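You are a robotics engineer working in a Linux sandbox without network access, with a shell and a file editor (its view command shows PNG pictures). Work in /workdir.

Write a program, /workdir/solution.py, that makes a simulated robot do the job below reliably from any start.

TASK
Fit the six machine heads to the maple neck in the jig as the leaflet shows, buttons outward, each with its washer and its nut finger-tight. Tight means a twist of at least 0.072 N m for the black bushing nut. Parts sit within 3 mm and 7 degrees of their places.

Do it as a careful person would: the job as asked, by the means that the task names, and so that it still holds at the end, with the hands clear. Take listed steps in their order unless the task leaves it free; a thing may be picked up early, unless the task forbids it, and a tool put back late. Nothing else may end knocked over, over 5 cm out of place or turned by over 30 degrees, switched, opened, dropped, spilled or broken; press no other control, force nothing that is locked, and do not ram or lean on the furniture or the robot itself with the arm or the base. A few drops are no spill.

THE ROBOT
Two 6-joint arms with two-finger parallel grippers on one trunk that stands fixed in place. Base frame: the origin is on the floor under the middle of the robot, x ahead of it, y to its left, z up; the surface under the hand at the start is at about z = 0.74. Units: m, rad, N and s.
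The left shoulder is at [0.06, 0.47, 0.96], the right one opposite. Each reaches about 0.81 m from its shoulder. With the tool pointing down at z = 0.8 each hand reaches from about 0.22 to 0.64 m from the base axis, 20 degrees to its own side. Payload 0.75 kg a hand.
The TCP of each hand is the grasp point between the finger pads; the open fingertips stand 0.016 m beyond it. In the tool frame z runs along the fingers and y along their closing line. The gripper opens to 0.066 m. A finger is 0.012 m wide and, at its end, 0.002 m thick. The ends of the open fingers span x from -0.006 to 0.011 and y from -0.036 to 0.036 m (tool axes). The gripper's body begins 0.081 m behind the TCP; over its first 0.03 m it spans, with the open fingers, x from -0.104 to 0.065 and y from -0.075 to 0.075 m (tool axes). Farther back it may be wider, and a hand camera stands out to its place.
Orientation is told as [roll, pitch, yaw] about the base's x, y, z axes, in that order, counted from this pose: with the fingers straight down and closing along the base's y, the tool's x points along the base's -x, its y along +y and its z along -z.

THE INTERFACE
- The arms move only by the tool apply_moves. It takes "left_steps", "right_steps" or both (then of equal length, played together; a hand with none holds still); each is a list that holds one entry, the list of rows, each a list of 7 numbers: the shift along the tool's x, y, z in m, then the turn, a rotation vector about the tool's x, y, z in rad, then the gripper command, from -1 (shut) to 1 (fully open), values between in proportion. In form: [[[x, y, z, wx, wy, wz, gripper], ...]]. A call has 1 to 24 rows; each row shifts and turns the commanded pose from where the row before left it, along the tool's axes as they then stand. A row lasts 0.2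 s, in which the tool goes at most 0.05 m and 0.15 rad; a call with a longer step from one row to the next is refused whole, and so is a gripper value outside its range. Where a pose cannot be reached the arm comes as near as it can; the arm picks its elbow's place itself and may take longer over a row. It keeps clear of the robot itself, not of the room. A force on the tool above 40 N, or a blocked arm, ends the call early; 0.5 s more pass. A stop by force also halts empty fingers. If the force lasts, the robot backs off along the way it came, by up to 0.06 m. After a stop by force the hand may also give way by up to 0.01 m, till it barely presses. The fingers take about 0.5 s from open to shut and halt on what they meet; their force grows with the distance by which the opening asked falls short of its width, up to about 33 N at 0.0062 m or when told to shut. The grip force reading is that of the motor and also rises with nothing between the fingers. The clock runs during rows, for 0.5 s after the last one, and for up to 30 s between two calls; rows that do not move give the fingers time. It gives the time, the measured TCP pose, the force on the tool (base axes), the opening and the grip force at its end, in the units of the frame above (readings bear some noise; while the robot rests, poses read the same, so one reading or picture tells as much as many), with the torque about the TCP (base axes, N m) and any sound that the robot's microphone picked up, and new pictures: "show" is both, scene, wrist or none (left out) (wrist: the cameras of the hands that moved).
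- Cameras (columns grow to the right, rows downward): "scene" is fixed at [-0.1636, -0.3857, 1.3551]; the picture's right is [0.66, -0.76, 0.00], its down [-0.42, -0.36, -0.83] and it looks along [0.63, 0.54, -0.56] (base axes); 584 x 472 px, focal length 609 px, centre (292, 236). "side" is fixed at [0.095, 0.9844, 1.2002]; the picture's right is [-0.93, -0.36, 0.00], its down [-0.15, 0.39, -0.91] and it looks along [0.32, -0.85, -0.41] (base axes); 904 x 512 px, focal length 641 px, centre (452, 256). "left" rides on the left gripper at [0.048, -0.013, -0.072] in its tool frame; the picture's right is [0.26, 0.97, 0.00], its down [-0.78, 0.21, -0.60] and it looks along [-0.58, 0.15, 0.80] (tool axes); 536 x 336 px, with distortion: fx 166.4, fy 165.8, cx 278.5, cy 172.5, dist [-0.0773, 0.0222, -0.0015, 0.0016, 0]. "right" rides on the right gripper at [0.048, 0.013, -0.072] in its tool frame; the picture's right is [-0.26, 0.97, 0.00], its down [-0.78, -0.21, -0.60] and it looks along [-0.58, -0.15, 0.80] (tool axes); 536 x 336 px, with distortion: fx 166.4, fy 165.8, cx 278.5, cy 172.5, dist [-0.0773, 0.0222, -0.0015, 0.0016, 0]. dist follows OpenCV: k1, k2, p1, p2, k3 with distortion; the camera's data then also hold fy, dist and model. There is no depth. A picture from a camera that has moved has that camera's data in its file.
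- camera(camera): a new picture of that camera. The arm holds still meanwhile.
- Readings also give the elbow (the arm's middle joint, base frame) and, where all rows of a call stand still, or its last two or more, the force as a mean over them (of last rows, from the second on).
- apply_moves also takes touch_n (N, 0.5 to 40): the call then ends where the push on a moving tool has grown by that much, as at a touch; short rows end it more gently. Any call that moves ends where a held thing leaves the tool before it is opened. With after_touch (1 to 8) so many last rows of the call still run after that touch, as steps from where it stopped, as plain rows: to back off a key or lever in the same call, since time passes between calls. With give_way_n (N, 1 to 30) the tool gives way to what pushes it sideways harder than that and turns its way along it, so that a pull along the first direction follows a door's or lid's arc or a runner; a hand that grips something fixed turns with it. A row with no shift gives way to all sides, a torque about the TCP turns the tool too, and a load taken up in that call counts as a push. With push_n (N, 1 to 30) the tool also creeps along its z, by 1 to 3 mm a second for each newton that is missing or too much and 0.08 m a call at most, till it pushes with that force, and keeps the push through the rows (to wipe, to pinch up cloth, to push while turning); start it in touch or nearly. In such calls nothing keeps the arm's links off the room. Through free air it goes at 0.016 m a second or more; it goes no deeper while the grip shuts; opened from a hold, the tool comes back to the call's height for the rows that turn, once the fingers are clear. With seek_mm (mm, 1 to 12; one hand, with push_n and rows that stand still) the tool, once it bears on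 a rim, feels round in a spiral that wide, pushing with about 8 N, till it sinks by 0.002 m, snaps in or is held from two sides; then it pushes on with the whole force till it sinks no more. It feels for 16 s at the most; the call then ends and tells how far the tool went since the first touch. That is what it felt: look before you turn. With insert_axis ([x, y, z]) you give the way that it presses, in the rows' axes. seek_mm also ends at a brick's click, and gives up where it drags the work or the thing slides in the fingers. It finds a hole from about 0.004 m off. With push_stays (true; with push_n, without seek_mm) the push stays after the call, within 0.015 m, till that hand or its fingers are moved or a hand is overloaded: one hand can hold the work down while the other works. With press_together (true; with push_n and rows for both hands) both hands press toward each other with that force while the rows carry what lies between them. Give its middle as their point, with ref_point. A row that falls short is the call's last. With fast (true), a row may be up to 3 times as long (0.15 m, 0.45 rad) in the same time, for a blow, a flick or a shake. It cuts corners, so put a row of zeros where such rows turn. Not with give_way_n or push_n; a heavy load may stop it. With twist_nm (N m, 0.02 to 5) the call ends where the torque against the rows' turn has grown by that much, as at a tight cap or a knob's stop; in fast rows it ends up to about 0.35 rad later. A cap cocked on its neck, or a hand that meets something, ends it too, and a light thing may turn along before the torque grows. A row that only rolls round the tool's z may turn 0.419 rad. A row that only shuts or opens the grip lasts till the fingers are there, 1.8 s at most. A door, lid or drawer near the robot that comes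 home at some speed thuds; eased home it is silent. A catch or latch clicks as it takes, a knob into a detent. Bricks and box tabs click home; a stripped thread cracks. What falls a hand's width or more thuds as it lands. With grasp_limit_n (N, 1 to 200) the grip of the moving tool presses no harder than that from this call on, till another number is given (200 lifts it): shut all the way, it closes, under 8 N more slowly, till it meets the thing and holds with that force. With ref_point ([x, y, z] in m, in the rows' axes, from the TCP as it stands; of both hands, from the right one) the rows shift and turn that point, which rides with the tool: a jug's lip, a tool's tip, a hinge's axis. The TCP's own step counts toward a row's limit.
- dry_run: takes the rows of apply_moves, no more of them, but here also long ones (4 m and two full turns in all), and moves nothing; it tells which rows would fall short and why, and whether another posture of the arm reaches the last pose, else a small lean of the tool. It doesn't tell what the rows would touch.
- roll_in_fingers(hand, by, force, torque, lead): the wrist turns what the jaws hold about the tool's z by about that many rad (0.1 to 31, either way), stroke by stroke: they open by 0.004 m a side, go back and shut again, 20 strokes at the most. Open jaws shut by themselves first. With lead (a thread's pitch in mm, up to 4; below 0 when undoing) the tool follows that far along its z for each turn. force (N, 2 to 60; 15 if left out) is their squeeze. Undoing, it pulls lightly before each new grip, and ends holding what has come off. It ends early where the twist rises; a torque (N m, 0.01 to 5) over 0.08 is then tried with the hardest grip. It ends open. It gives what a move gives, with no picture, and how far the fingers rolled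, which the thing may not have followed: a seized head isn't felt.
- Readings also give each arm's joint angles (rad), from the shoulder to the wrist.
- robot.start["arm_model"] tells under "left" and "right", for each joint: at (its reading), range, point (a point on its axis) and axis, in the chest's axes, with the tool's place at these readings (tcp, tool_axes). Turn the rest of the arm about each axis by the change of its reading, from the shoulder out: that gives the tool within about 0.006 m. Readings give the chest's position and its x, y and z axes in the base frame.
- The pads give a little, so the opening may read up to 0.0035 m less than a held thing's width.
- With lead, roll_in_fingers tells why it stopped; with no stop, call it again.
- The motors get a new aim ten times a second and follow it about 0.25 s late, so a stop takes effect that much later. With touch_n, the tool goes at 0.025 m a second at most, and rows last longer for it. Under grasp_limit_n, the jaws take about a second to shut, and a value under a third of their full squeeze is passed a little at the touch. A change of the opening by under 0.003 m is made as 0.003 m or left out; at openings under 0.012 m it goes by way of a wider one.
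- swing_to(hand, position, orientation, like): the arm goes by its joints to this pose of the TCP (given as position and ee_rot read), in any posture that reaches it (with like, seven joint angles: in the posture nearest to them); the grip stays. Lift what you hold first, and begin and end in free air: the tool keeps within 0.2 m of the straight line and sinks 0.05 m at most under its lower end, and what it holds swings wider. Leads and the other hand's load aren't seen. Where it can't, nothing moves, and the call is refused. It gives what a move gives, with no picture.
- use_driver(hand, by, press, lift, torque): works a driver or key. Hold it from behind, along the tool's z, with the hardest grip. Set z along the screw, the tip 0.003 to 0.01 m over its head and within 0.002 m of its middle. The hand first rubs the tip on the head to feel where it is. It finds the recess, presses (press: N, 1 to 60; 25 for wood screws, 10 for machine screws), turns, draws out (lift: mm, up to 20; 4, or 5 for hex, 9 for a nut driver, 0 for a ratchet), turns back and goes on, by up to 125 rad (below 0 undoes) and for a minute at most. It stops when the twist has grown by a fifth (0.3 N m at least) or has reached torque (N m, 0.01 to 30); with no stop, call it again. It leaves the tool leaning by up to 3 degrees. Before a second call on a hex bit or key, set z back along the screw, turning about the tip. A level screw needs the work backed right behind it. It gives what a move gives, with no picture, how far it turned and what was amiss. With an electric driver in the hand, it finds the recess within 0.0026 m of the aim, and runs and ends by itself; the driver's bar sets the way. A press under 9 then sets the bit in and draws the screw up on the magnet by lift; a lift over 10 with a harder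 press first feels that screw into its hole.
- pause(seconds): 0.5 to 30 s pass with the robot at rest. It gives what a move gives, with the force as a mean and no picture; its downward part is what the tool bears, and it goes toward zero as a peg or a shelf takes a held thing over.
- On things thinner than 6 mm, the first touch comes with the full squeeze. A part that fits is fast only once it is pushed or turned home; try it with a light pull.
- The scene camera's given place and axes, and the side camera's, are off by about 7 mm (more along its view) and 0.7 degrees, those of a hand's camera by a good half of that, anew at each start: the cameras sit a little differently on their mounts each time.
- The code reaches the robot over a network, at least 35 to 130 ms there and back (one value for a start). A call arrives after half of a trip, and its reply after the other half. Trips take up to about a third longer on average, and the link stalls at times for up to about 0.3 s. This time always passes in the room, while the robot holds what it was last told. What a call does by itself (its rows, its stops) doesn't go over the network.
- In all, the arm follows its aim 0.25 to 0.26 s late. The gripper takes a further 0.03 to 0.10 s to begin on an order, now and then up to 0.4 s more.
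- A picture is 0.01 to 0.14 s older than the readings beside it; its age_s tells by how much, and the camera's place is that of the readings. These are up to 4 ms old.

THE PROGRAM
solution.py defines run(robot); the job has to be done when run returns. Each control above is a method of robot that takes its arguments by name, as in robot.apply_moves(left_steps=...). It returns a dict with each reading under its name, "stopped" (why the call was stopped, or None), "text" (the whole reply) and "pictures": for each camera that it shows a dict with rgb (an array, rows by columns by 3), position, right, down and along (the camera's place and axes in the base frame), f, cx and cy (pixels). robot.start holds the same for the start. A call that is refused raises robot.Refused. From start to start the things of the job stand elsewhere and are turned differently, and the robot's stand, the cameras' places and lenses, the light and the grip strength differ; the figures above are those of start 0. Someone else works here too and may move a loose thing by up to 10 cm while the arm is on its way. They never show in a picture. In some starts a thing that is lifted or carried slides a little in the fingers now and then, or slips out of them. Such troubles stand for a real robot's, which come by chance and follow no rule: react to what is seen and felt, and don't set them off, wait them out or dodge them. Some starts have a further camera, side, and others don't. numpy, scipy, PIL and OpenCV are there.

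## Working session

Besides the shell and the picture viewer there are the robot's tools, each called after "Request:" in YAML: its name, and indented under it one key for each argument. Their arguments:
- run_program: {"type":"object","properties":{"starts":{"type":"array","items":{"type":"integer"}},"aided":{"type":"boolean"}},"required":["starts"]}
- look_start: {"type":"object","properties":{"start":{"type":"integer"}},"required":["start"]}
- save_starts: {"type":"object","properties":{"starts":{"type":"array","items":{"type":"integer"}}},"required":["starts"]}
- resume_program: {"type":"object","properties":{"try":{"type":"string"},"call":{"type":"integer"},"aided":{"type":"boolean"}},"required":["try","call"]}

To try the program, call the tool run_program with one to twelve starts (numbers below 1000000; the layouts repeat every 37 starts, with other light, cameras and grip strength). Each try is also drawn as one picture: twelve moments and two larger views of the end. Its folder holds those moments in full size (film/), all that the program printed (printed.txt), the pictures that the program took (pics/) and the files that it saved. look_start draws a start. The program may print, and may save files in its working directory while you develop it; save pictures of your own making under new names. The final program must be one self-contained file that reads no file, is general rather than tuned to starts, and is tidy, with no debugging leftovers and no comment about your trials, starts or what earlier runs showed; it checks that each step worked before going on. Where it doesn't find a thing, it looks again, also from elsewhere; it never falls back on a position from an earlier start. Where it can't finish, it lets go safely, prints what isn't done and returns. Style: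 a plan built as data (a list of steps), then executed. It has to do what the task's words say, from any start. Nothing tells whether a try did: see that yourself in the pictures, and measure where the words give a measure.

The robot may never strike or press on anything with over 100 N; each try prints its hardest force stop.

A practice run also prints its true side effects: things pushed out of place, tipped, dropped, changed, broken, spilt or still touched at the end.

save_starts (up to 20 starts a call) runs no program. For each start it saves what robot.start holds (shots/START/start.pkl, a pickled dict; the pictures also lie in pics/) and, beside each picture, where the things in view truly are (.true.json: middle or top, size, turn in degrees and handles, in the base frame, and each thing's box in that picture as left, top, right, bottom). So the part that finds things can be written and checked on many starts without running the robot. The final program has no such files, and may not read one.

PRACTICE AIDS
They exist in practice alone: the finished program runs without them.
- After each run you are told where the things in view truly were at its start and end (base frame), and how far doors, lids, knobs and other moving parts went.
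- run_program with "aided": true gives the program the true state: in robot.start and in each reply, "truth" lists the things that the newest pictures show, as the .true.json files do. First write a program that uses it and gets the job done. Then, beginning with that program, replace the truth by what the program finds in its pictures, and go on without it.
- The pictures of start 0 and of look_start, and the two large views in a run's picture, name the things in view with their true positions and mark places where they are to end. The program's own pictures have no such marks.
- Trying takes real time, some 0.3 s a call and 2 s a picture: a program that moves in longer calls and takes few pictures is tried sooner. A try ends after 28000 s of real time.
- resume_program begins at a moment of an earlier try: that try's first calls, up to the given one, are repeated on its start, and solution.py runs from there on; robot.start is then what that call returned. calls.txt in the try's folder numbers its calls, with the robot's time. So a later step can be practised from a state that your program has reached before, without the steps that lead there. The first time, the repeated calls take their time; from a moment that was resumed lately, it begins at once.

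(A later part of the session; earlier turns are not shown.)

```bash
cd /workdir && cat src/c_view.py src/d_partsneck.py src/e_cell.py
```

```text
# ------------------------------------------------------------------------------------------------ cameras

def finger_corners(width, side, length=0.025):
    """The corners of a finger's end piece, in the frame of the fingertips."""
    corners = []
    for back in (0.0, length):
        inner, outer = width / 2 + 0.095 * back, width / 2 + 1.65 * MM + 0.438 * back
        corners += [[x, side * y, -back] for y in (inner, outer) for x in (4.93 * MM + 0.203 * back, -4.93 * MM - 0.351 * back)]
    return np.array(corners)


def sample(image, pixels):
    if image.ndim == 3:
        return np.stack([sample(layer, pixels) for layer in np.moveaxis(image, -1, 0)], -1)
    return map_coordinates(image, [pixels[..., 1], pixels[..., 0]], order=1, cval=np.nan)


class View:
    """A picture from a hand's camera, with the pose from which it was taken."""

    def __init__(self, picture, arm):
        self.rgb = np.asarray(picture["rgb"])
        self.focal = np.array([picture["f"], picture.get("fy", picture["f"])])
        self.centre = np.array([picture["cx"], picture["cy"]]) - 0.5
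        self.dist = np.array(picture.get("dist", np.zeros(5)), float)
        self.arm, self.q, self.width = arm, arm.q.copy(), arm.width
        self.locate()

    def locate(self):
        self.pose = self.arm.camera_pose(self.q, self.arm.errors, self.arm.base)
        self.tips = self.arm.pose_at(self.q)

    @property
    @functools.lru_cache(maxsize=6)
    def tones(self):
        """Channels in which black, white, bare metal and maple stand out from the bench; a mirror may have any colour."""
        colours = self.rgb + np.float32(12)
        red, green, blue = np.moveaxis(colours, -1, 0)
        return {"black": red + 2 * np.maximum(0, red - 1.12 * blue), "white": blue, "steel": blue / red, "maple": (red + green) / 2, "mirror": colours}

    def clear(self):
        """1 where the fingers are not in the way, else 0."""
        mask = np.ones(self.rgb.shape[:2], np.uint8)
        for side in (-1, 1):
            shape = np.vstack([finger_corners(self.width, side, back) for back in (0.02, 0.045, 0.07)])
            cv2.fillConvexPoly(mask, cv2.convexHull(self.project(apply(self.tips, shape)).astype(np.int32)), 0)
        mask[int(0.8 * len(mask)):] = 0
        return cv2.erode(mask, np.ones((5, 5), np.uint8))

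    def sees(self, points):
        ahead = (points - self.pose[:3, 3]) @ self.pose[:3, 2] > 0.02
        return ahead & (np.nan_to_num(sample(self.clear, self.project(points))) > 0.5)

    def project(self, points, pose=None):
        pose = self.pose if pose is None else pose
        local = (np.asarray(points, float) - pose[:3, 3]) @ pose[:3, :3]
        depth = np.maximum(local[..., 2], 1e-4)
        x, y = np.clip(local[..., 0] / depth, -9, 9), np.clip(local[..., 1] / depth, -9, 9)
        k1, k2, p1, p2, k3 = self.dist
        r2 = x * x + y * y
        scale = 1 + r2 * (k1 + r2 * (k2 + r2 * k3))
        bent = [x * scale + 2 * p1 * x * y + p2 * (r2 + 2 * x * x), y * scale + p1 * (r2 + 2 * y * y) + 2 * p2 * x * y]
        return np.clip(np.stack(bent, -1) * self.focal + self.centre, -5000, 5000)

    def from_above(self, image, xs, ys, height):
        """`image` as it lies on a level plane; rows go with `xs` and columns with `ys`."""
        x, y = np.meshgrid(xs, ys, indexing="ij")
        pixels = self.project(np.stack([x, y, np.full_like(x, height)], -1)).astype(np.float32)
        return cv2.remap(image, pixels[..., 0], pixels[..., 1], cv2.INTER_LINEAR)

    def across(self, points, tangents, outward, pose=None):
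        """Where edges of a model lie in the picture, and their outward normals there."""
        pixels = self.project(points, pose)
        way = self.project(points + 1e-4 * tangents, pose) - pixels
        normals = np.c_[way[:, 1], -way[:, 0]] / (np.linalg.norm(way, axis=1, keepdims=True) + 1e-12)
        return pixels, normals * np.sign(np.sum((self.project(points + 1e-4 * outward, pose) - pixels) * normals, 1))[:, None]


def edges(image, pixels, normals, span, sign=1):
    """Near each pixel, the steepest fall of `image` along its normal (`sign` -1: rise; 0: change of colour).

    Gives the places found, the values before and after them, and which of them are sound.
    """
    steps = np.arange(-span - 2, span + 2.01, 0.25)
    values = sample(image, pixels[:, None] + steps[None, :, None] * normals[:, None])
    sound = np.isfinite(values).reshape(len(pixels), -1).all(1)
    values = np.nan_to_num(values)
    slope = gaussian_filter1d(values, 2.5, axis=1, order=1)
    fall = -sign * slope if sign else np.linalg.norm(slope, axis=-1)
    each, peak = np.arange(len(pixels)), fall[:, 8:-8].argmax(1) + 8
    before, top, after = fall[each, peak - 1], fall[each, peak], fall[each, peak + 1]
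    offset = steps[peak] + 0.25 * np.clip(0.5 * (before - after) / np.minimum(before - 2 * top + after, -1e-9), -1, 1)
    sound &= (top >= before) & (top >= after) & (top > 0)
    return pixels + offset[:, None] * normals, values[each, peak - 7], values[each, peak + 7], sound


def refine(misses, start, prior, softness, rounds=3):
    """Robust Gauss-Newton. `prior` is (centre, spread) of the parameters; gives them and their information."""
    values, (centre, spread) = np.array(start, float), prior
    for _ in range(rounds):
        miss = misses(values)
        slopes = np.array([(misses(values + step) - miss) / 1e-6 for step in 1e-6 * np.eye(len(values))]).T
        weighted = slopes.T / (1 + (miss / softness) ** 2) / softness ** 2
        information = weighted @ slopes + np.diag(1 / np.square(spread))
        values -= np.linalg.solve(information, weighted @ miss + (values - centre) / np.square(spread))
    return values, information


# ------------------------------------------------------------------------------- the plate and calibration

PLATE_SIZE, PLATE_TOP, POCKET_SIZE = np.array([0.090, 0.140]), 0.016, np.array([0.025, 0.021])
POCKETS = [np.array([x, y, 0.0]) for x in (0.024, -0.024) for y in (-0.042, 0.0, 0.042)]


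def rectangle(centre, size, count, margin):
    """Points on the sides of a level rectangle, with their outward normals."""
    points, normals = [], []
    for axis, sign, share in itertools.product((0, 1), (-1, 1), np.linspace(-1, 1, count)):
        normal, offset = np.zeros(3), np.zeros(3)
        normal[axis], offset[1 - axis] = sign, share * (size[1 - axis] / 2 - margin)
        points.append(centre + offset + normal * size[axis] / 2)
        normals.append(normal)
    return np.array(points), np.array(normals)


def plate_edges():
    rim = rectangle(np.zeros(3), PLATE_SIZE, 24, 7 * MM)
    holes = [rectangle(pocket, POCKET_SIZE, 6, 3 * MM) for pocket in POCKETS]
    points = np.vstack([rim[0], *[hole[0] for hole in holes]]) + PLATE_TOP * UP
    return points, np.vstack([rim[1], *[-hole[1] for hole in holes]])


def spot_plate(view, xs, ys):
    """Search the stretch of bench `xs` by `ys` for the plate; gives the match's score and the plate's frame."""
    step = xs[1] - xs[0]
    flat = view.from_above(view.tones["white"] / np.percentile(view.tones["white"], 99.5), xs, ys, PLATE_TOP)
    flat = np.maximum(flat, 0.3).astype(np.float32) + np.indices(flat.shape).sum(0).astype(np.float32) % 2 * 0.02
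    rows, columns = int(0.056 / step), int(0.08 / step)
    grid = np.stack(np.meshgrid(np.arange(-rows, rows + 1), np.arange(-columns, columns + 1), indexing="ij"), -1) * step
    best = (0.0, None)
    for yaw, scale in itertools.product(np.arange(-12, 13, 4) * DEG, (0.93, 1.0, 1.07)):
        local = grid @ rot_z(yaw)[:2, :2] / scale
        white = (np.abs(local) < PLATE_SIZE / 2).all(-1)
        for pocket in POCKETS:
            white &= ~(np.abs(local - pocket[:2]) < POCKET_SIZE / 2).all(-1)
        pattern = cv2.GaussianBlur(white.astype(np.float32), (0, 0), 2 * MM / step)
        _, score, _, (j, i) = cv2.minMaxLoc(cv2.matchTemplate(flat, pattern, cv2.TM_CCOEFF_NORMED))
        if score > best[0]:
            best = (score, frame([xs[i + rows], ys[j + columns], 0], rot_z(yaw)))
    return best


def fit_plate(view, pose, spans=(6, 4, 3, 2, 2)):
    """The camera's pose from the plate's edges, with its information matrix; None if too few edges fit."""
    points, outward = plate_edges()
    for span in spans:
        pixels, normals = view.across(points, np.cross(outward, UP), outward, pose)
        found, inside, outside, sound = edges(view.tones["white"] - 12, pixels, normals, span)
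        white = np.percentile(inside, 80)
        sound &= (inside > 0.7 * white) & (outside < 0.7 * inside) & (outside > 0.15 * white)
        if sound.sum() < 50:
            return None

        def misses(x):
            return np.sum((view.project(points[sound], pose @ twist(x)) - found[sound]) * normals[sound], 1) + x[6]

        spread = np.r_[[0.02] * 3, [0.01 * (7 - span)] * 3, 0.3]
        change, information = refine(misses, np.zeros(7), (np.zeros(7), spread), span / 5)
        agreeing = np.sum(np.abs(misses(change)) < 0.4)
        pose = pose @ twist(change)
    if agreeing < max(50, 0.7 * sound.sum()):
        return None
    return pose, np.linalg.inv(np.linalg.inv(information)[:6, :6] + np.diag(np.r_[[0.15 * MM] * 3, [1e-3] * 3] ** 2))


def fit_fingers(views):
    """The camera's place on the hand, from the outline of the fingers, with its information matrix."""
    arm = views[0].arm
    mount, values = inverse(TCP_TO_TIPS) @ arm.mount, np.r_[arm.errors[6:12], 0]
    for span in (4, 3, 2, 2):
        pose, outlines = mount @ twist(values), []
        for view, side in itertools.product(views, (-1, 1)):
            corners = finger_corners(view.width, side)
            hull = cv2.convexHull(view.project(corners, pose).astype(np.float32), returnPoints=False).ravel()
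            for i, j in zip(hull, np.roll(hull, -1)):
                if min(i, j) < 4:
                    points = np.linspace(corners[i], corners[j], 14)[1:-1]
                    tangents = np.tile(unit(corners[j] - corners[i]), (12, 1))
                    pixels, normals = view.across(points, tangents, points - corners.mean(0), pose)
                    found, inside, outside, sound = edges(view.rgb.max(2).astype(np.float32), pixels, normals, span, -1)
                    sound &= (inside < 85) & (outside - inside > 45)
                    outlines.append((points[sound], found[sound], normals[sound]))
        points, found, normals = map(np.vstack, zip(*outlines))

        def misses(x):
            return np.sum((views[0].project(points, mount @ twist(x)) - found) * normals, 1) + x[6]

        values, information = refine(misses, values, (np.zeros(7), np.r_[[0.01] * 3, [0.02] * 3, 0.1]), span / 5)
    spread = np.linalg.inv(information)[:6, :6] + np.diag(np.r_[[0.15 * MM] * 3, [2e-3] * 3] ** 2)
    return values[:6], np.linalg.inv(spread)


ERROR_SPREAD = np.r_[[0.015] * 3, [0.04] * 3, [6 * MM] * 3, [0.008] * 3, [0.7 * MM] * 3, [0.006, 0.006, 0.001]]


def calibrate(arms, sightings, mounts):
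    """Fit the jig's place and both arms' errors to the `sightings` of the plate and the `mounts` seen."""
    roots = [np.linalg.cholesky(information).T for _, _, information in sightings]

    def unpack(x):
        return inverse(frame(x[:3], rot_z(x[3]))), {arm: x[4 + 18 * i:22 + 18 * i] for i, arm in enumerate(arms)}

    def misses(x):
        base, errors = unpack(x)
        parts = [root @ untwist(inverse(pose) @ view.arm.camera_pose(view.q, errors[view.arm], base))
                 for root, (view, pose, _) in zip(roots, sightings)]
        parts += [np.linalg.cholesky(information).T @ (errors[arm][6:12] - mount) for arm, (mount, information) in mounts.items()]
        return np.concatenate([*parts, *[errors[arm] / ERROR_SPREAD for arm in arms], [(x[2] - BENCH_Z) / (2 * MM)]])

    jig = inverse(arms[0].base)
    start = np.concatenate([jig[:3, 3], [heading_of(jig[:, 0])], *[arm.errors for arm in arms]])
    for softness in (30.0, 3.0):
        start, _ = refine(misses, start, (start, np.ones(len(start))), softness)
    base, errors = unpack(start)
    for arm in arms:
        arm.base, arm.errors = base, errors[arm]




# ------------------------------------------------------------------------------------------------ the neck

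HEADSTOCK = np.array([[-21.5, 103], [-24, 82], [-37, 62], [-36.5, -70], [-12, -92], [36.5, -78], [37, 62], [24, 82], [21.5, 103]])
FRETBOARD = np.array([[-27.5, 570], [-21, 106], [21, 106], [27.5, 570]])
DOTS = np.array([[0, 753 - 648 * 1.0297 / 2 ** (fret / 12)] for fret in (3, 5, 7, 9, 15, 17, 19)])
HOLES = np.array([[x, y] for x in (22, -22) for y in (-42, 0, 42)])
HEADSTOCK_TOP, FRETBOARD_TOP = 14 * MM, 26 * MM
NECK = Kind("neck", [Piece(prism(HEADSTOCK[2:7], 0, 14)), Piece(prism(HEADSTOCK[[0, 1, 2, 6, 7, 8]], 0, 14))]
            + [Piece(prism([[x, y + more] for x in (-27, 27) for more in (0, 47.2)], 0, 28)) for y in np.arange(99, 560, 47.2)], 2 * np.pi, 0.33, 28 * MM)


def border(corners, spacing):
    """Points along a polygon that runs counter-clockwise, with their outward normals."""
    points, normals = [], []
    for a, b in zip(corners, corners[1:]):
        count = max(1, int(np.linalg.norm(b - a) / spacing))
        points += [a + (b - a) * share for share in (np.arange(count) + 0.5) / count]
        normals += [unit(np.array([b[1] - a[1], a[0] - b[0], 0]))] * count
    return prism(points, 0), np.array(normals)


@functools.cache
def neck_edges():
    def circles(centres, radius, way):
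        points = prism([centre + offset for centre in centres for offset in ring(radius, 12)], 0)
        return points, np.tile(prism(ring(way / MM, 12), 0), (len(centres), 1))

    return [("maple", HEADSTOCK_TOP, HEADSTOCK_TOP, *circles(HOLES, 5.0, -1)),
            ("white", FRETBOARD_TOP, FRETBOARD_TOP, *circles(DOTS, 3.0, 1)),
            ("mirror", HEADSTOCK_TOP, HEADSTOCK_TOP, *border(HEADSTOCK[1:8], 6)),
            ("black", FRETBOARD_TOP, FRETBOARD_TOP - 6 * MM, *border(FRETBOARD[[2, 3, 0, 1]], 9))]


def neck_outlines(view, _, pose, hidden_by=(), reach=1.0):
    """Like `outlines`, up to `reach` along the neck. On the posts, its holes and the fretboard's sides do not show."""
    threaded = np.hypot(*pose[:2, 3]) < 0.02 and pose[2, 3] + HEADSTOCK_TOP < POST_TOP + 2 * MM
    for tone, top, bottom, points, outward in neck_edges()[slice(1, 3) if threaded else slice(4)]:
        outward, rays = outward @ pose[:3, :3].T, view.pose[:3, 3] - apply(pose, points)
        points = points + np.where(np.sum(outward * rays, 1) > 0, bottom, top)[:, None] * UP
        shown = view.sees(apply(pose, points)) & (points[:, 1] < reach) & (rays[:, 2] / np.sum(rays ** 2, 1) > 1.6)
        if shown.any():
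            yield tone, points[shown], *view.across(apply(pose, points[shown]), np.cross(outward[shown], pose[:3, 2]), outward[shown])


def headstock_pattern(local):
    """How bright the headstock, its holes and the fretboard's start look at these places."""
    x, y = local[..., 0] / MM, local[..., 1] / MM + 20
    near, far = (np.interp(y, *HEADSTOCK[side].T[::-1]) for side in (slice(4, None, -1), slice(4, None)))
    holes = np.min([np.hypot(x - a, y - b) for a, b in HOLES], 0) < 5
    return np.where((x > near) & (x < far) & (y < 105), np.where(holes, -0.5, 1.0), 0.0) - ((np.abs(x) < 22) & (y >= 105))


def spot_neck(views, xs, ys, height):
    """Search for the headstock `height` over the stretch of bench `xs` by `ys`; gives the best match's score and the neck's pose."""
    step, best, top = xs[1] - xs[0], (0.0, np.eye(4)), height + HEADSTOCK_TOP
    rows, columns = int(0.06 / step), int(0.125 / step)
    grid = np.stack(np.meshgrid(np.arange(-rows, rows + 1), np.arange(-columns, columns + 1), indexing="ij"), -1) * step
    flats = [np.where(view.from_above(view.clear, xs, ys, top), np.log(view.from_above(view.tones["maple"], xs, ys, top) + 1), np.nan) for view in views]
    flats = [np.nan_to_num(flat, nan=np.nanmedian(flat)).astype(np.float32) for flat in flats if np.isfinite(flat).mean() > 0.1]
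    for yaw in np.arange(-30, 31, 3) * DEG:
        pattern = cv2.GaussianBlur(headstock_pattern(grid @ rot_z(yaw)[:2, :2]).astype(np.float32), (0, 0), 1.5 * MM / step)
        for flat in flats:
            _, score, _, (j, i) = cv2.minMaxLoc(cv2.matchTemplate(flat + np.indices(flat.shape).sum(0).astype(np.float32) % 2 * 0.05, pattern, cv2.TM_CCOEFF_NORMED))
            if score > best[0]:
                best = (score, frame([xs[i + rows], ys[j + columns], height], rot_z(yaw)) @ frame([0, -20 * MM, 0]))
    return best


def fit_neck(views, pose, spread):
    """The neck's pose from its edges, working outward from the headstock."""
    for reach, spans in ((0.15, (4, 3)), (0.3, (4, 3)), (1.0, (4, 3, 2, 1.5))):
        neck = fit_part(views, Part(NECK, pose), spread, spans, axes=pose[:3, :3], trace=functools.partial(neck_outlines, reach=reach))
        pose = neck.pose
    return neck


NECK_TIP, NECK_BALANCE, NECK_WEIGHT = -0.092, 0.265, 6.3


def lying(point, toward, at=0.0):
    """The neck's pose with its underside running from `point`, which lies `at` along it, toward `toward`."""
    length = unit(np.subtract(toward, point))
    width = unit(np.cross(length, UP))
    return frame(point - at * length, np.array([width, length, np.cross(width, length)]).T)
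# ---------------------------------------------------------------------------------------------- the cell

TRAVEL_HEIGHT, HOVER = 0.115, 0.03


class Cell:
    """Both arms, calibrated against the jig, and their ways across the bench."""

    def __init__(self, robot):
        self.robot = robot
        self.arms = [Arm(robot, "left"), Arm(robot, "right")]
        self.sightings, self.mounts, self.parked = [], {}, set()
        self.views = []

    def other(self, arm):
        return self.arms[1 - self.arms.index(arm)]

    def nearer(self, place):
        return min(self.arms, key=lambda arm: np.linalg.norm(place - arm.root))

    def park(self, arm):
        if arm not in self.parked:
            self.travel(arm, frame(arm.root * [1, 1, 0] + [0.3, -0.1 * np.sign(arm.shoulder[1]), 0.26], hand_axes(0.0)), yields=False)
            self.parked.add(arm)

    def rise(self, arm, height):
        """Straight up, drawing in toward the shoulder where the arm's reach asks for it."""
        pose = arm.pose
        if pose[2, 3] < height - 5 * MM:
            first = self.within_reach(arm, shifted(pose, min(HOVER, height - pose[2, 3]) * UP), min(arm.q[2], 0.4), 0.02)
            arm.move(first, self.within_reach(arm, at_height(pose, height)), stride=0.02)

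    @staticmethod
    def within_reach(arm, pose, elbow=0.52, slack=-0.02):
        inward = unit((arm.root - pose[:3, 3]) * [1, 1, 0])
        for way in np.arange(0, 0.1, MM):
            q = arm.solve(shifted(pose, way * inward), slack)
            if q is not None and q[2] >= elbow:
                return shifted(pose, way * inward)
        return pose

    def travel(self, arm, goal, opening=None, height=TRAVEL_HEIGHT, yields=True, **options):
        """Up, across by the joints and down to `goal`; the other arm makes room first, and the `opening` changes aloft."""
        if yields:
            self.park(self.other(arm))
        self.parked.discard(arm)
        self.rise(arm, height)
        arm.opening = arm.opening if opening is None else opening
        above = self.within_reach(arm, at_height(goal, max(height, goal[2, 3])))
        path = arm.arc(arm.joints_for(above), height - 5 * MM)
        if not np.allclose(above, goal):
            path += path[-1:] + arm.line([goal], 0.02, start=path[-1])
        arm.follow(path, **options)

    def vantage(self, arm, target, distance, swing=0.0, tilt=0.0, aside=0.0):
        """A reachable pose from which the camera has `target` clear of the fingers."""
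        sight = unit(np.array([-0.2, aside, 1.0]))
        heading = heading_of(target - arm.root)
        options = itertools.product(np.arange(tilt, 49 * DEG, 3 * DEG), (1.0, 0.75, 0.5, 0.25, 0.0), np.arange(0, 0.2, 0.015))
        for lean, share, back in sorted(options, key=lambda o: o[0] + abs(swing) * (1 - o[1]) + 8 * o[2]):
            axes = hand_axes(heading + swing * share, lean)
            camera = target - axes @ sight * (distance + back)
            pose = frame(camera - axes @ (arm.mount[:3, 3] - TCP_TO_TIPS[:3, 3]), axes)
            pose[2, 3] = max(pose[2, 3], 0.075)
            q = arm.solve(pose)
            if q is not None and q[2] > BENT + 0.03:
                return pose
        raise Setback(f"the {arm.side} camera cannot look at {np.round(target, 3)}")

    def snap(self, arm, pose, opening=None, **options):
        self.travel(arm, pose, opening, rest=3, look=True, **options)
        return arm.seen()

    def find_jig(self):
        """Look over the bench until the plate is seen, and move the frame's origin under it."""
        for (x, tilt), (arm, y) in itertools.product([(0.36, 8), (0.44, 22), (0.3, 0)], zip(self.arms[::-1], (-0.12, 0.12))):
            view = self.snap(arm, frame([x, y, 0.25], hand_axes(0.0, tilt * DEG)))
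            score, plate = spot_plate(view, np.arange(0.25, 0.8, 2 * MM), np.arange(-0.4, 0.4, 2 * MM))
            if score > 0.75 and fit_plate(view, inverse(plate) @ view.pose):
                for each in self.arms:
                    each.base = inverse(plate) @ each.base
                return
        raise Setback("the jig's plate is not in sight")

    def sight_plate(self, view, doubt):
        """Add the view to the calibration if it shows the plate within `doubt` of where it is expected."""
        score, plate = spot_plate(view, np.arange(-0.06 - doubt, 0.06 + doubt, 2 * MM), np.arange(-0.084 - doubt, 0.084 + doubt, 2 * MM))
        fit = fit_plate(view, inverse(plate) @ view.pose) if score > 0.6 else None
        if fit:
            self.sightings.append((view, *fit))
        return bool(fit)

    def calibrate(self):
        looks = [(0.26, 0, 10, 0.0, 66), (0.22, 70, 5, 0.0, 40), (0.27, 35, 35, -0.2, 20), (0.20, 0, 0, 0.15, 66),
                 (0.24, -35, 35, 0.2, 30), (0.22, -75, 5, 0.0, 50), (0.30, -50, 20, -0.2, 14), (0.20, 10, 42, 0.0, 66)]
        self.sightings, self.views = [], []
        for arm in self.arms[::-1]:
            views = []
            for distance, swing, tilt, aside, opening in looks:
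                pose = self.vantage(arm, PLATE_TOP * UP, distance, swing * DEG, tilt * DEG, aside)
                views.append(self.snap(arm, pose, opening * MM, height=0.075))
            if sum(self.sight_plate(view, 0.03) for view in views) < 5:
                raise Setback(f"the {arm.side} camera does not make out the plate")
            self.mounts[arm] = fit_fingers(views)
            self.views += views
        self.recalibrate()

    def recalibrate(self):
        calibrate(self.arms, self.sightings, self.mounts)
        for view in self.views:
            view.locate()

    def register(self, view):
        """Take the view's pose from the plate, if it shows, and keep the sighting; gives the change of pose."""
        fit = fit_plate(view, view.pose, (4, 3, 2, 2))
        change = fit[0] @ inverse(view.pose) if fit else np.eye(4)
        view.pose, view.tips = change @ view.pose, change @ view.tips
        if fit and view.q[2] > BENT - 0.02:
            self.sightings.append((view, *fit))
        return change

    def look_at(self, place, distance=0.21, swing=0.0, arm=None):
        arm = arm or self.nearer(place)
        return self.snap(arm, self.vantage(arm, np.asarray(place, float), distance, swing), FULL_OPENING, height=0.1)
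```

```bash
cd /workdir && cat src/d_parts.py
```

```text
# ------------------------------------------------------------------------------------------ the small parts

Piece = namedtuple("Piece", "corners tone hole", defaults=(None, False))
Kind = namedtuple("Kind", "name pieces period radius height")
SIGN = {"black": -1, "white": 1, "steel": 1, "maple": 1, "mirror": 0}


def prism(outline, *heights):
    return np.array([[x, y, z] for z in heights for x, y in outline]) * MM


def ring(radius, count=16):
    return [radius * along(angle)[:2] for angle in np.arange(count) * 2 * np.pi / count]


def rounded(x0, x1, half, radius):
    return [[(x0 + x1) / 2 + np.sign(x) * ((x1 - x0) / 2 - radius) + x, np.sign(y) * (half - radius) + y]
            for x, y in np.array(ring(radius, 12)) @ rot_z(15 * DEG)[:2, :2]]


def head_pieces(sunk=0.4, metal="steel", button=Piece(prism(rounded(26.6, 42, 10.7, 7), 7.5, 9.9), "white")):
    return [Piece(prism(rounded(-10, 14, 10, 2.5), sunk, 11.8), "black"),
            button,
            Piece(prism([[14, -2], [14, 2], [27, -2], [27, 2]], 6.7, 10.7)),
            Piece(prism(ring(4.5), 12, 35.5), metal),
            Piece(prism(ring(3.0), 35.5, 46.5))]


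HOUSING, BUTTON, SLEEVE = np.array([[2, 0, 6], [34.3, 0, 8.7], [0, 0, 22]]) * MM
HEAD = Kind("machine head", head_pieces(), 2 * np.pi, 17 * MM, 47 * MM)
HEAD_ON_PLATE, HEAD_IN_POCKET = (HEAD._replace(pieces=head_pieces(sunk, None)) for sunk in (0.4, 3.9))
BUTTON_ON_EDGE = Piece(np.vstack([HEAD.pieces[1].corners, prism(rounded(28.4, 40.2, 8.9, 5.2), 6.0, 11.4)]), "steel")
HEAD_ON_SIDE = HEAD._replace(pieces=head_pieces(metal=None, button=BUTTON_ON_EDGE))
EMPTY_POCKET = Kind("pocket", [Piece(prism([[x, y] for x in (-10.5, 14.5) for y in (-10.5, 10.5)], 4), "black")], np.pi, 16 * MM, 0.0)
WASHER = Kind("washer", [Piece(prism(ring(8.7, 30), 1.6), "mirror"), Piece(prism(ring(4.9, 20), 1.6), "mirror", True)], 0, 9 * MM, 2 * MM)
NUT = Kind("nut", [Piece(prism(ring(8.08, 6), 0, 7), "black")], np.pi / 3, 8.1 * MM, 7 * MM)
KINDS = HEAD, WASHER, NUT
HINT_HEIGHTS = {HEAD.name: 8 * MM, WASHER.name: 1 * MM, NUT.name: 3.5 * MM}
TUMBLES = {HEAD.name: [rot_y(lean * DEG) @ rot_z(quarter * np.pi / 2) for lean in (90, 100) for quarter in (1, 2, 3)],
           WASHER.name: [rot_y(lean * DEG) for lean in (20, 35, 50, 65)], NUT.name: [rot_y(np.pi / 2) @ rot_z(np.pi / 2)]}
RAIL_TOP, WASHER_SEAT = 8 * MM, 38 * MM
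FLOORS = (0.0, RAIL_TOP, PLATE_TOP, WASHER_SEAT)


@dataclass(eq=False)
class Part:
    """A part's frame has its origin on its axis and underside; a head's x points to its button."""
    kind: Kind
    pose: np.ndarray
    quality: float = 0.0
    floor: float = 0.0              # the height of what it lies on

    @property
    def place(self):
        return self.pose[:3, 3]

    @property
    def yaw(self):
        """The heading of its x axis; of a part that leans or lies on its side, that of its z axis."""
        return heading_of(self.pose[:, 2 if self.leans else 0])

    @property
    def leans(self):
        return bool(self.pose[2, 2] < np.cos((45 if self.kind is HEAD else 15) * DEG))

    @property
    def pieces(self):
        """Its shape, with the tones that show as it lies."""
        if self.kind is not HEAD:
            return self.kind.pieces
        return (HEAD_ON_SIDE if self.leans else HEAD_ON_PLATE if self.floor > RAIL_TOP else HEAD).pieces


def resting(kind, axes, place):
    """The pose with these axes in which a part, its origin over `place`, comes down to the height of `place`."""
    return frame(place - min((piece.corners @ axes[2]).min() for piece in kind.pieces) * UP, axes)


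def outlines(view, pieces, pose, hidden_by=()):
    """For each piece with a tone: the points of its visible silhouette, their pixels and the normals there."""
    corners = [apply(pose, piece.corners) for piece in pieces] + list(hidden_by)
    flat = [view.project(points) for points in corners]
    hulls = [cv2.convexHull(pixels.astype(np.float32), returnPoints=False).ravel() for pixels in flat]
    covers = [pixels[hull].astype(np.float32) for pixels, hull in zip(flat, hulls)]
    hollow = [piece.hole for piece in pieces] + [False] * len(hidden_by)
    for index, piece in enumerate(pieces):
        if piece.tone is None:
            continue
        hull = hulls[index]
        sides = flat[index][np.roll(hull, -1)] - flat[index][hull]
        ends = np.r_[0, np.cumsum(np.linalg.norm(sides, axis=1) + 1e-9)]
        spots = np.linspace(0, ends[-1], int(np.clip(ends[-1] / 2, 12, 60)), endpoint=False)
        side = np.searchsorted(ends, spots, "right") - 1
        share = ((spots - ends[side]) / np.diff(ends)[side])[:, None]
        points = piece.corners[hull][side] * (1 - share) + piece.corners[np.roll(hull, -1)][side] * share
        normals = unit(np.c_[sides[side, 1], -sides[side, 0]] + 1e-12) * (-1 if piece.hole else 1)
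        pixels, shown = view.project(apply(pose, points)), view.sees(apply(pose, points))
        for other, cover in enumerate(covers):
            if other != index and not hollow[other] and not (piece.hole and other < len(pieces)):
                shown &= np.array([cv2.pointPolygonTest(cover, pixel, True) for pixel in pixels.tolist()]) < -1.5
        if shown.any():
            yield piece.tone, points[shown], pixels[shown], normals[shown]


def contrast(tone, inside, outside):
    if not SIGN[tone]:
        return np.nan_to_num(np.linalg.norm((inside - outside) / (inside + outside + 1e-9), axis=-1))
    return np.nan_to_num(SIGN[tone] * (inside - outside) / (inside + outside + 1e-9))


def likeness(view, part, hidden_by):
    """How sharply the picture changes across the part's silhouette."""
    changes = [contrast(tone, *(sample(view.tones[tone], pixels + way * normals) for way in (-0.8, 0.8)))
               for tone, _, pixels, normals in outlines(view, part.pieces, part.pose, hidden_by)]
    return np.mean([np.tanh(change / 0.07).mean() for change in changes] or [0.0])


def seek(view, part, radius, yaws=(0.0,), hidden_by=()):
    """Slide and turn the part's silhouette over the picture; gives the best contrast and the pose for it."""
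    steps = np.arange(-radius, radius + 1e-9, max(MM, radius / 12))
    shifts = np.array([[x, y, 0] for x in steps for y in steps if np.hypot(x, y) <= radius + 1e-9])
    slides = (view.project(part.place + shifts) - view.project(part.place))[:, None]
    best = (-1.0, part.pose)
    for yaw in yaws:
        pose, scores = frame(part.place, rot_z(yaw) @ part.pose[:3, :3]), []
        for tone, _, pixels, normals in outlines(view, part.pieces, pose, hidden_by):
            inside, outside = (sample(view.tones[tone], pixels + way * normals + slides) for way in (-1.3, 1.8))
            scores.append(np.tanh(contrast(tone, inside, outside) / 0.2))
        if scores:
            score = np.hstack(scores).sum(1) / max(12, sum(each.shape[1] for each in scores))
            best = max(best, (score.max(), shifted(pose, shifts[score.argmax()])), key=lambda each: each[0])
    return best


ON_BENCH = np.r_[5 * MM, 5 * MM, 0.5 * MM, 0.002, 0.002, 0.2]
SURE = 0.75                 # the share of a silhouette that has to fit


def fit_part(views, part, spread, spans=(3, 2, 1.5, 1), hidden_by=(), axes=np.eye(3), trace=outlines):
    """The part's pose from its silhouettes. `spread` is the doubt of each shift and turn along `axes`."""
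    def posed(x):
        return frame(part.place + axes @ x[:3], rot(axes @ x[3:6]) @ part.pose[:3, :3])

    values, spread = np.zeros(6 + len(SIGN)), np.r_[spread, [0.25] * len(SIGN)]
    for span in spans:
        marks, expected = [], 0
        for view in views:
            for tone, points, pixels, normals in trace(view, part.pieces, posed(values), hidden_by):
                found, inside, outside, sound = edges(view.tones[tone], pixels, normals, span, SIGN[tone])
                sound &= contrast(tone, inside, outside) > 0.07
                marks.append((view, points[sound], found[sound], normals[sound], 6 + list(SIGN).index(tone)))
                expected += len(points)
        if sum(len(mark[1]) for mark in marks) < 8:
            return Part(part.kind, part.pose, 0.0, part.floor)

        def misses(x):
            pose = posed(x)
            return np.concatenate([np.sum((view.project(apply(pose, points)) - found) * normals, 1) + x[bias]
                                   for view, points, found, normals, bias in marks])

        values, _ = refine(misses, values, (0 * values, spread), max(0.5, span / 3), rounds=2)
    return Part(part.kind, posed(values), np.sum(np.abs(misses(values)) < 0.7) / max(expected, 14), part.floor)


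def hints(view, xs, ys, keen):
    """Spots in the stretch of bench `xs` by `ys` that look like a nut, a washer or a head's button."""
    step, ys = xs[1] - xs[0], ys[np.abs(ys - view.pose[1, 3]) < 0.28]
    if len(ys) < 20:
        return
    grid = np.stack(np.meshgrid(xs, ys, [0.0], indexing="ij"), -1)[:, :, 0]
    rays = grid - view.pose[:3, 3]
    usable = (view.from_above(view.clear, xs, ys, 0.0) > 0) & (unit(rays)[..., 2] < -0.55) & (np.linalg.norm(rays, axis=-1) < 0.33)
    usable = cv2.erode((usable & (rays @ view.pose[:3, 2] > 0.02)).astype(np.uint8), np.ones((17, 17), np.uint8))

    def around(tone, height, radius):
        flat = cv2.GaussianBlur(view.from_above(view.tones[tone], xs, ys, height * MM), (0, 0), 0.7 * MM / step)
        return np.array([np.roll(flat, np.round(offset * MM / step).astype(int), (0, 1)) for offset in ring(radius, 12)])

    def standing_out(tone, inside, outside):
        return np.sort(contrast(tone, inside, outside), 0)[slice(4, 10) if keen else slice(2, 7)].mean(0)

    metal, surround = around("steel", 1, 7), around("steel", 4, 13)
    wood = np.median(surround, 0) < 0.87
    colourless = contrast("steel", around("steel", 8, 4.5).mean(0), np.median(surround, 0)) > 0.06
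    for kind, least, score in [(NUT, 0.2, standing_out("black", around("black", 3.5, 5.5), around("black", 3.5, 13))),
                               (WASHER, 0.06, standing_out("steel", metal, np.maximum(surround, around("steel", 1, 1)))),
                               (HEAD, 0.18, standing_out("white", around("white", 8, 4.5), around("white", 8, 15)) * colourless)]:
        score = score * usable * wood
        for i, j in np.argwhere((score > least) & (score == cv2.dilate(score, np.ones((13, 13), np.uint8)))):
            yield score[i, j], kind, np.array([xs[i], ys[j], 0.0])


def good_views(views, place, count=3):
    """The views that have `place` close by, from above and clear of the fingers."""
    def merit(view):
        ray = view.pose[:3, 3] - place
        return ray[2] / (ray @ ray)
    around = place + prism(ring(11, 6), 4)
    return sorted((view for view in views if view.sees(around).all() and merit(view) > 1.6), key=merit, reverse=True)[:count]


def sight_line(view, point, height):
    """The places, one on each level that parts may lie on, over which the line of sight to `point` passes at `height`."""
    ray = view.pose[:3, 3] - point
    return [point + ray * (floor + height - point[2]) / ray[2] - height * UP for floor in FLOORS]


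def confirm(views, part, spread):
    """Fit the part to all views; its quality is that in the two views that show it best, each allowed its own small error."""
    part = fit_part(views, part, spread)
    qualities = sorted(fit_part([view], part, np.r_[[MM] * 3, [0.02] * 3], (2, 1.5, 1)).quality for view in views)
    return Part(part.kind, part.pose, np.mean(qualities[-2:]), part.floor)


def best_of(guesses, spread, radius):
    """The best fit from the most promising `guesses`, each of which is a part with the views that show it."""
    sought = sorted(((*seek(views[0], part, radius), views, part) for views, part in guesses), key=lambda each: -each[0])
    parts = [confirm(views, Part(part.kind, pose, floor=part.floor), spread) for score, pose, views, part in sought[:1 + len(guesses) // 12] if score > 0.3]
    return max(parts, key=lambda part: part.quality, default=Part(WASHER, np.eye(4)))


def upright_poses(kind, place, mark):
    """The poses in which a part stands with its `mark` over `place`."""
    yaws = np.arange(0, 360, 10) * DEG if kind is HEAD else (0.0, 0.35, 0.7) if kind is NUT else (0.0,)
    return [frame(place - rot_z(yaw) @ (mark * [1, 1, 0]), rot_z(yaw)) for yaw in yaws]


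def identify(views, kind, poses):
    """The upright part that best fits near one of the `poses`."""
    return best_of([(views, Part(kind, pose, floor=pose[2, 3])) for pose in poses], ON_BENCH * [1, 1, 3, 1, 1, 1], 4 * MM)


def tumbled(views, kind, place):
    """The part that best fits near `place` if it lies on its side or leans on something."""
    def showing(pose):
        return [view for view in views if kind is not WASHER or unit(view.pose[:3, 3] - place) @ pose[:3, 2] > 0.45]

    middle = kind.pieces[0].corners.mean(0)
    turns = [rot_z(yaw) @ axes for axes in TUMBLES[kind.name] for yaw in np.arange(0, 360, 10 if kind is HEAD else 30) * DEG]
    poses = [resting(kind, axes, place - axes @ middle * [1, 1, 0]) for axes in turns]
    guesses = [(showing(pose)[:3], Part(kind, pose, floor=place[2])) for pose in poses if len(showing(pose)) > 1]
    part = best_of(guesses, np.r_[4 * MM, 4 * MM, 1.5 * MM, 0.2, 0.2, 0.2], 6 * MM)
    grounded = abs((resting(kind, part.pose[:3, :3], place) - part.pose)[2, 3]) < 2.5 * MM
    return part if grounded and part.leans and len(showing(part.pose)) > 1 else Part(kind, part.pose)


def find_parts(views, xs, ys, ground, keen, lacking):
    """All heads, washers and nuts that the views show in the stretch of bench `xs` by `ys`.

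    A `keen` search follows fainter hints. `lacking` tells from the upright parts of which kinds some may have tumbled.
    """
    def untried(what, place, count=3):
        fresh = not any(what == other and np.linalg.norm(place - known) < 6 * MM for other, known in tried)
        tried.extend([(what, place)] * fresh)
        return good_views(views, place, count) if fresh else []

    def sure():
        return distinct(part for part in parts if part.quality > SURE)

    tried, parts = [], []
    found = sorted(((*hint, view) for view in views for hint in hints(view, xs, ys, keen)), key=lambda hint: -hint[0])
    for _, kind, spot, view in found:
        for place in sight_line(view, spot + HINT_HEIGHTS[kind.name] * UP, HINT_HEIGHTS[kind.name]):
            poses = [pose for pose in upright_poses(kind, place, BUTTON * (kind is HEAD)) if ground.bears(pose[:3, 3])]
            if poses and (seen_by := untried(kind.name, place)):
                parts.append(identify(seen_by, kind, poses))
    for kind, (_, hint, spot, view) in itertools.product(lacking([part for part in sure() if part.quality > 0.9]), found):
        for place in sight_line(view, spot + HINT_HEIGHTS[hint.name] * UP, 7 * MM) if hint is (WASHER if kind is WASHER else NUT) else []:
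            taken = any(part.quality > 0.9 and covers(part, place) for part in parts)
            if (ground.props if kind is WASHER else ground.bears)(place) and not taken and (seen_by := untried("tumbled " + kind.name, place, 6)):
                parts.append(tumbled(seen_by, kind, place))
                if kind is HEAD:
                    parts.append(identify(seen_by[:3], kind, upright_poses(kind, place, HOUSING)))
    return sure()


def covers(part, place):
    spots = [(part.place, 0.8 * part.kind.radius)] + [(apply(part.pose, point), 8 * MM) for point in (BUTTON, SLEEVE) if part.kind is HEAD]
    return any(apart(place, spot) < radius + 4 * MM for spot, radius in spots)


def distinct(parts):
    """The best of each group of sightings that lay claim to the same place."""
    kept = []
    for part in sorted(parts, key=lambda part: (part.kind is not HEAD, 0.05 * part.leans - part.quality)):
        if not any(covers(other, part.place) or other.kind is part.kind is HEAD and covers(other, apply(part.pose, BUTTON)) for other in kept):
            kept.append(part)
    return kept


def steel_round(view, post):
    """Tells whether the headstock looks like steel all round the `post`, as far as it can be seen."""
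    shaft = cv2.convexHull(view.project(post + np.vstack([prism(ring(4.5), 38, 47.5), prism(ring(3.0), 59)])).astype(np.float32))

    def tones(points):
        pixels = view.project(points)
        shown = view.sees(points) & (np.array([cv2.pointPolygonTest(shaft, pixel, True) for pixel in pixels.tolist()]) < -1.0)
        return sample(view.tones["steel"], pixels[shown])

    washer, maple = tones(post + prism(ring(6.9, 24), 40.2)), tones(post + prism(ring(12, 24), 38.6))
    log('  steel', len(washer), len(maple), len(washer) and len(maple) and round(np.percentile(washer, 25) / np.median(maple), 2))
    return min(len(washer), len(maple)) >= 6 and np.percentile(washer, 25) > 1.12 * np.median(maple)


def finger_blocks(view):
    return [apply(view.tips, finger_corners(view.width, side, 0.04)) for side in (-1, 1)]


def hand_heading(pose):
    return heading_of(np.cross(pose[:3, 1], UP))


def in_fingers(view, kind, held):
    """The part as the view shows it between the fingertips, where it may lie farther in or out than its pose `held`."""
    fingers, axes, pose = finger_blocks(view), rot_z(hand_heading(view.tips)), view.tips @ held
    slides = np.arange(-1, 1.01, 1 / 16) * (4 * MM if kind is WASHER else 6 * MM)
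    slid = max((shifted(pose, slide * axes[:, 0]) for slide in slides), key=lambda pose: likeness(view, Part(kind, pose), fingers))
    if kind is WASHER:
        return fit_part([view], Part(kind, slid), np.r_[MM, 0.3 * MM, 0.1 * MM, 0.02, 0.05, 0.01], (1.5, 1), fingers, axes)
    spread = np.r_[1.5 * MM, 0.15 * MM, 0.3 * MM, 0.02, 0.03, 0.03]
    near, far = (fit_part([view], Part(kind, start), spread, hidden_by=fingers, axes=axes) for start in (pose, slid))
    return far if far.quality > near.quality + 0.12 else near
```

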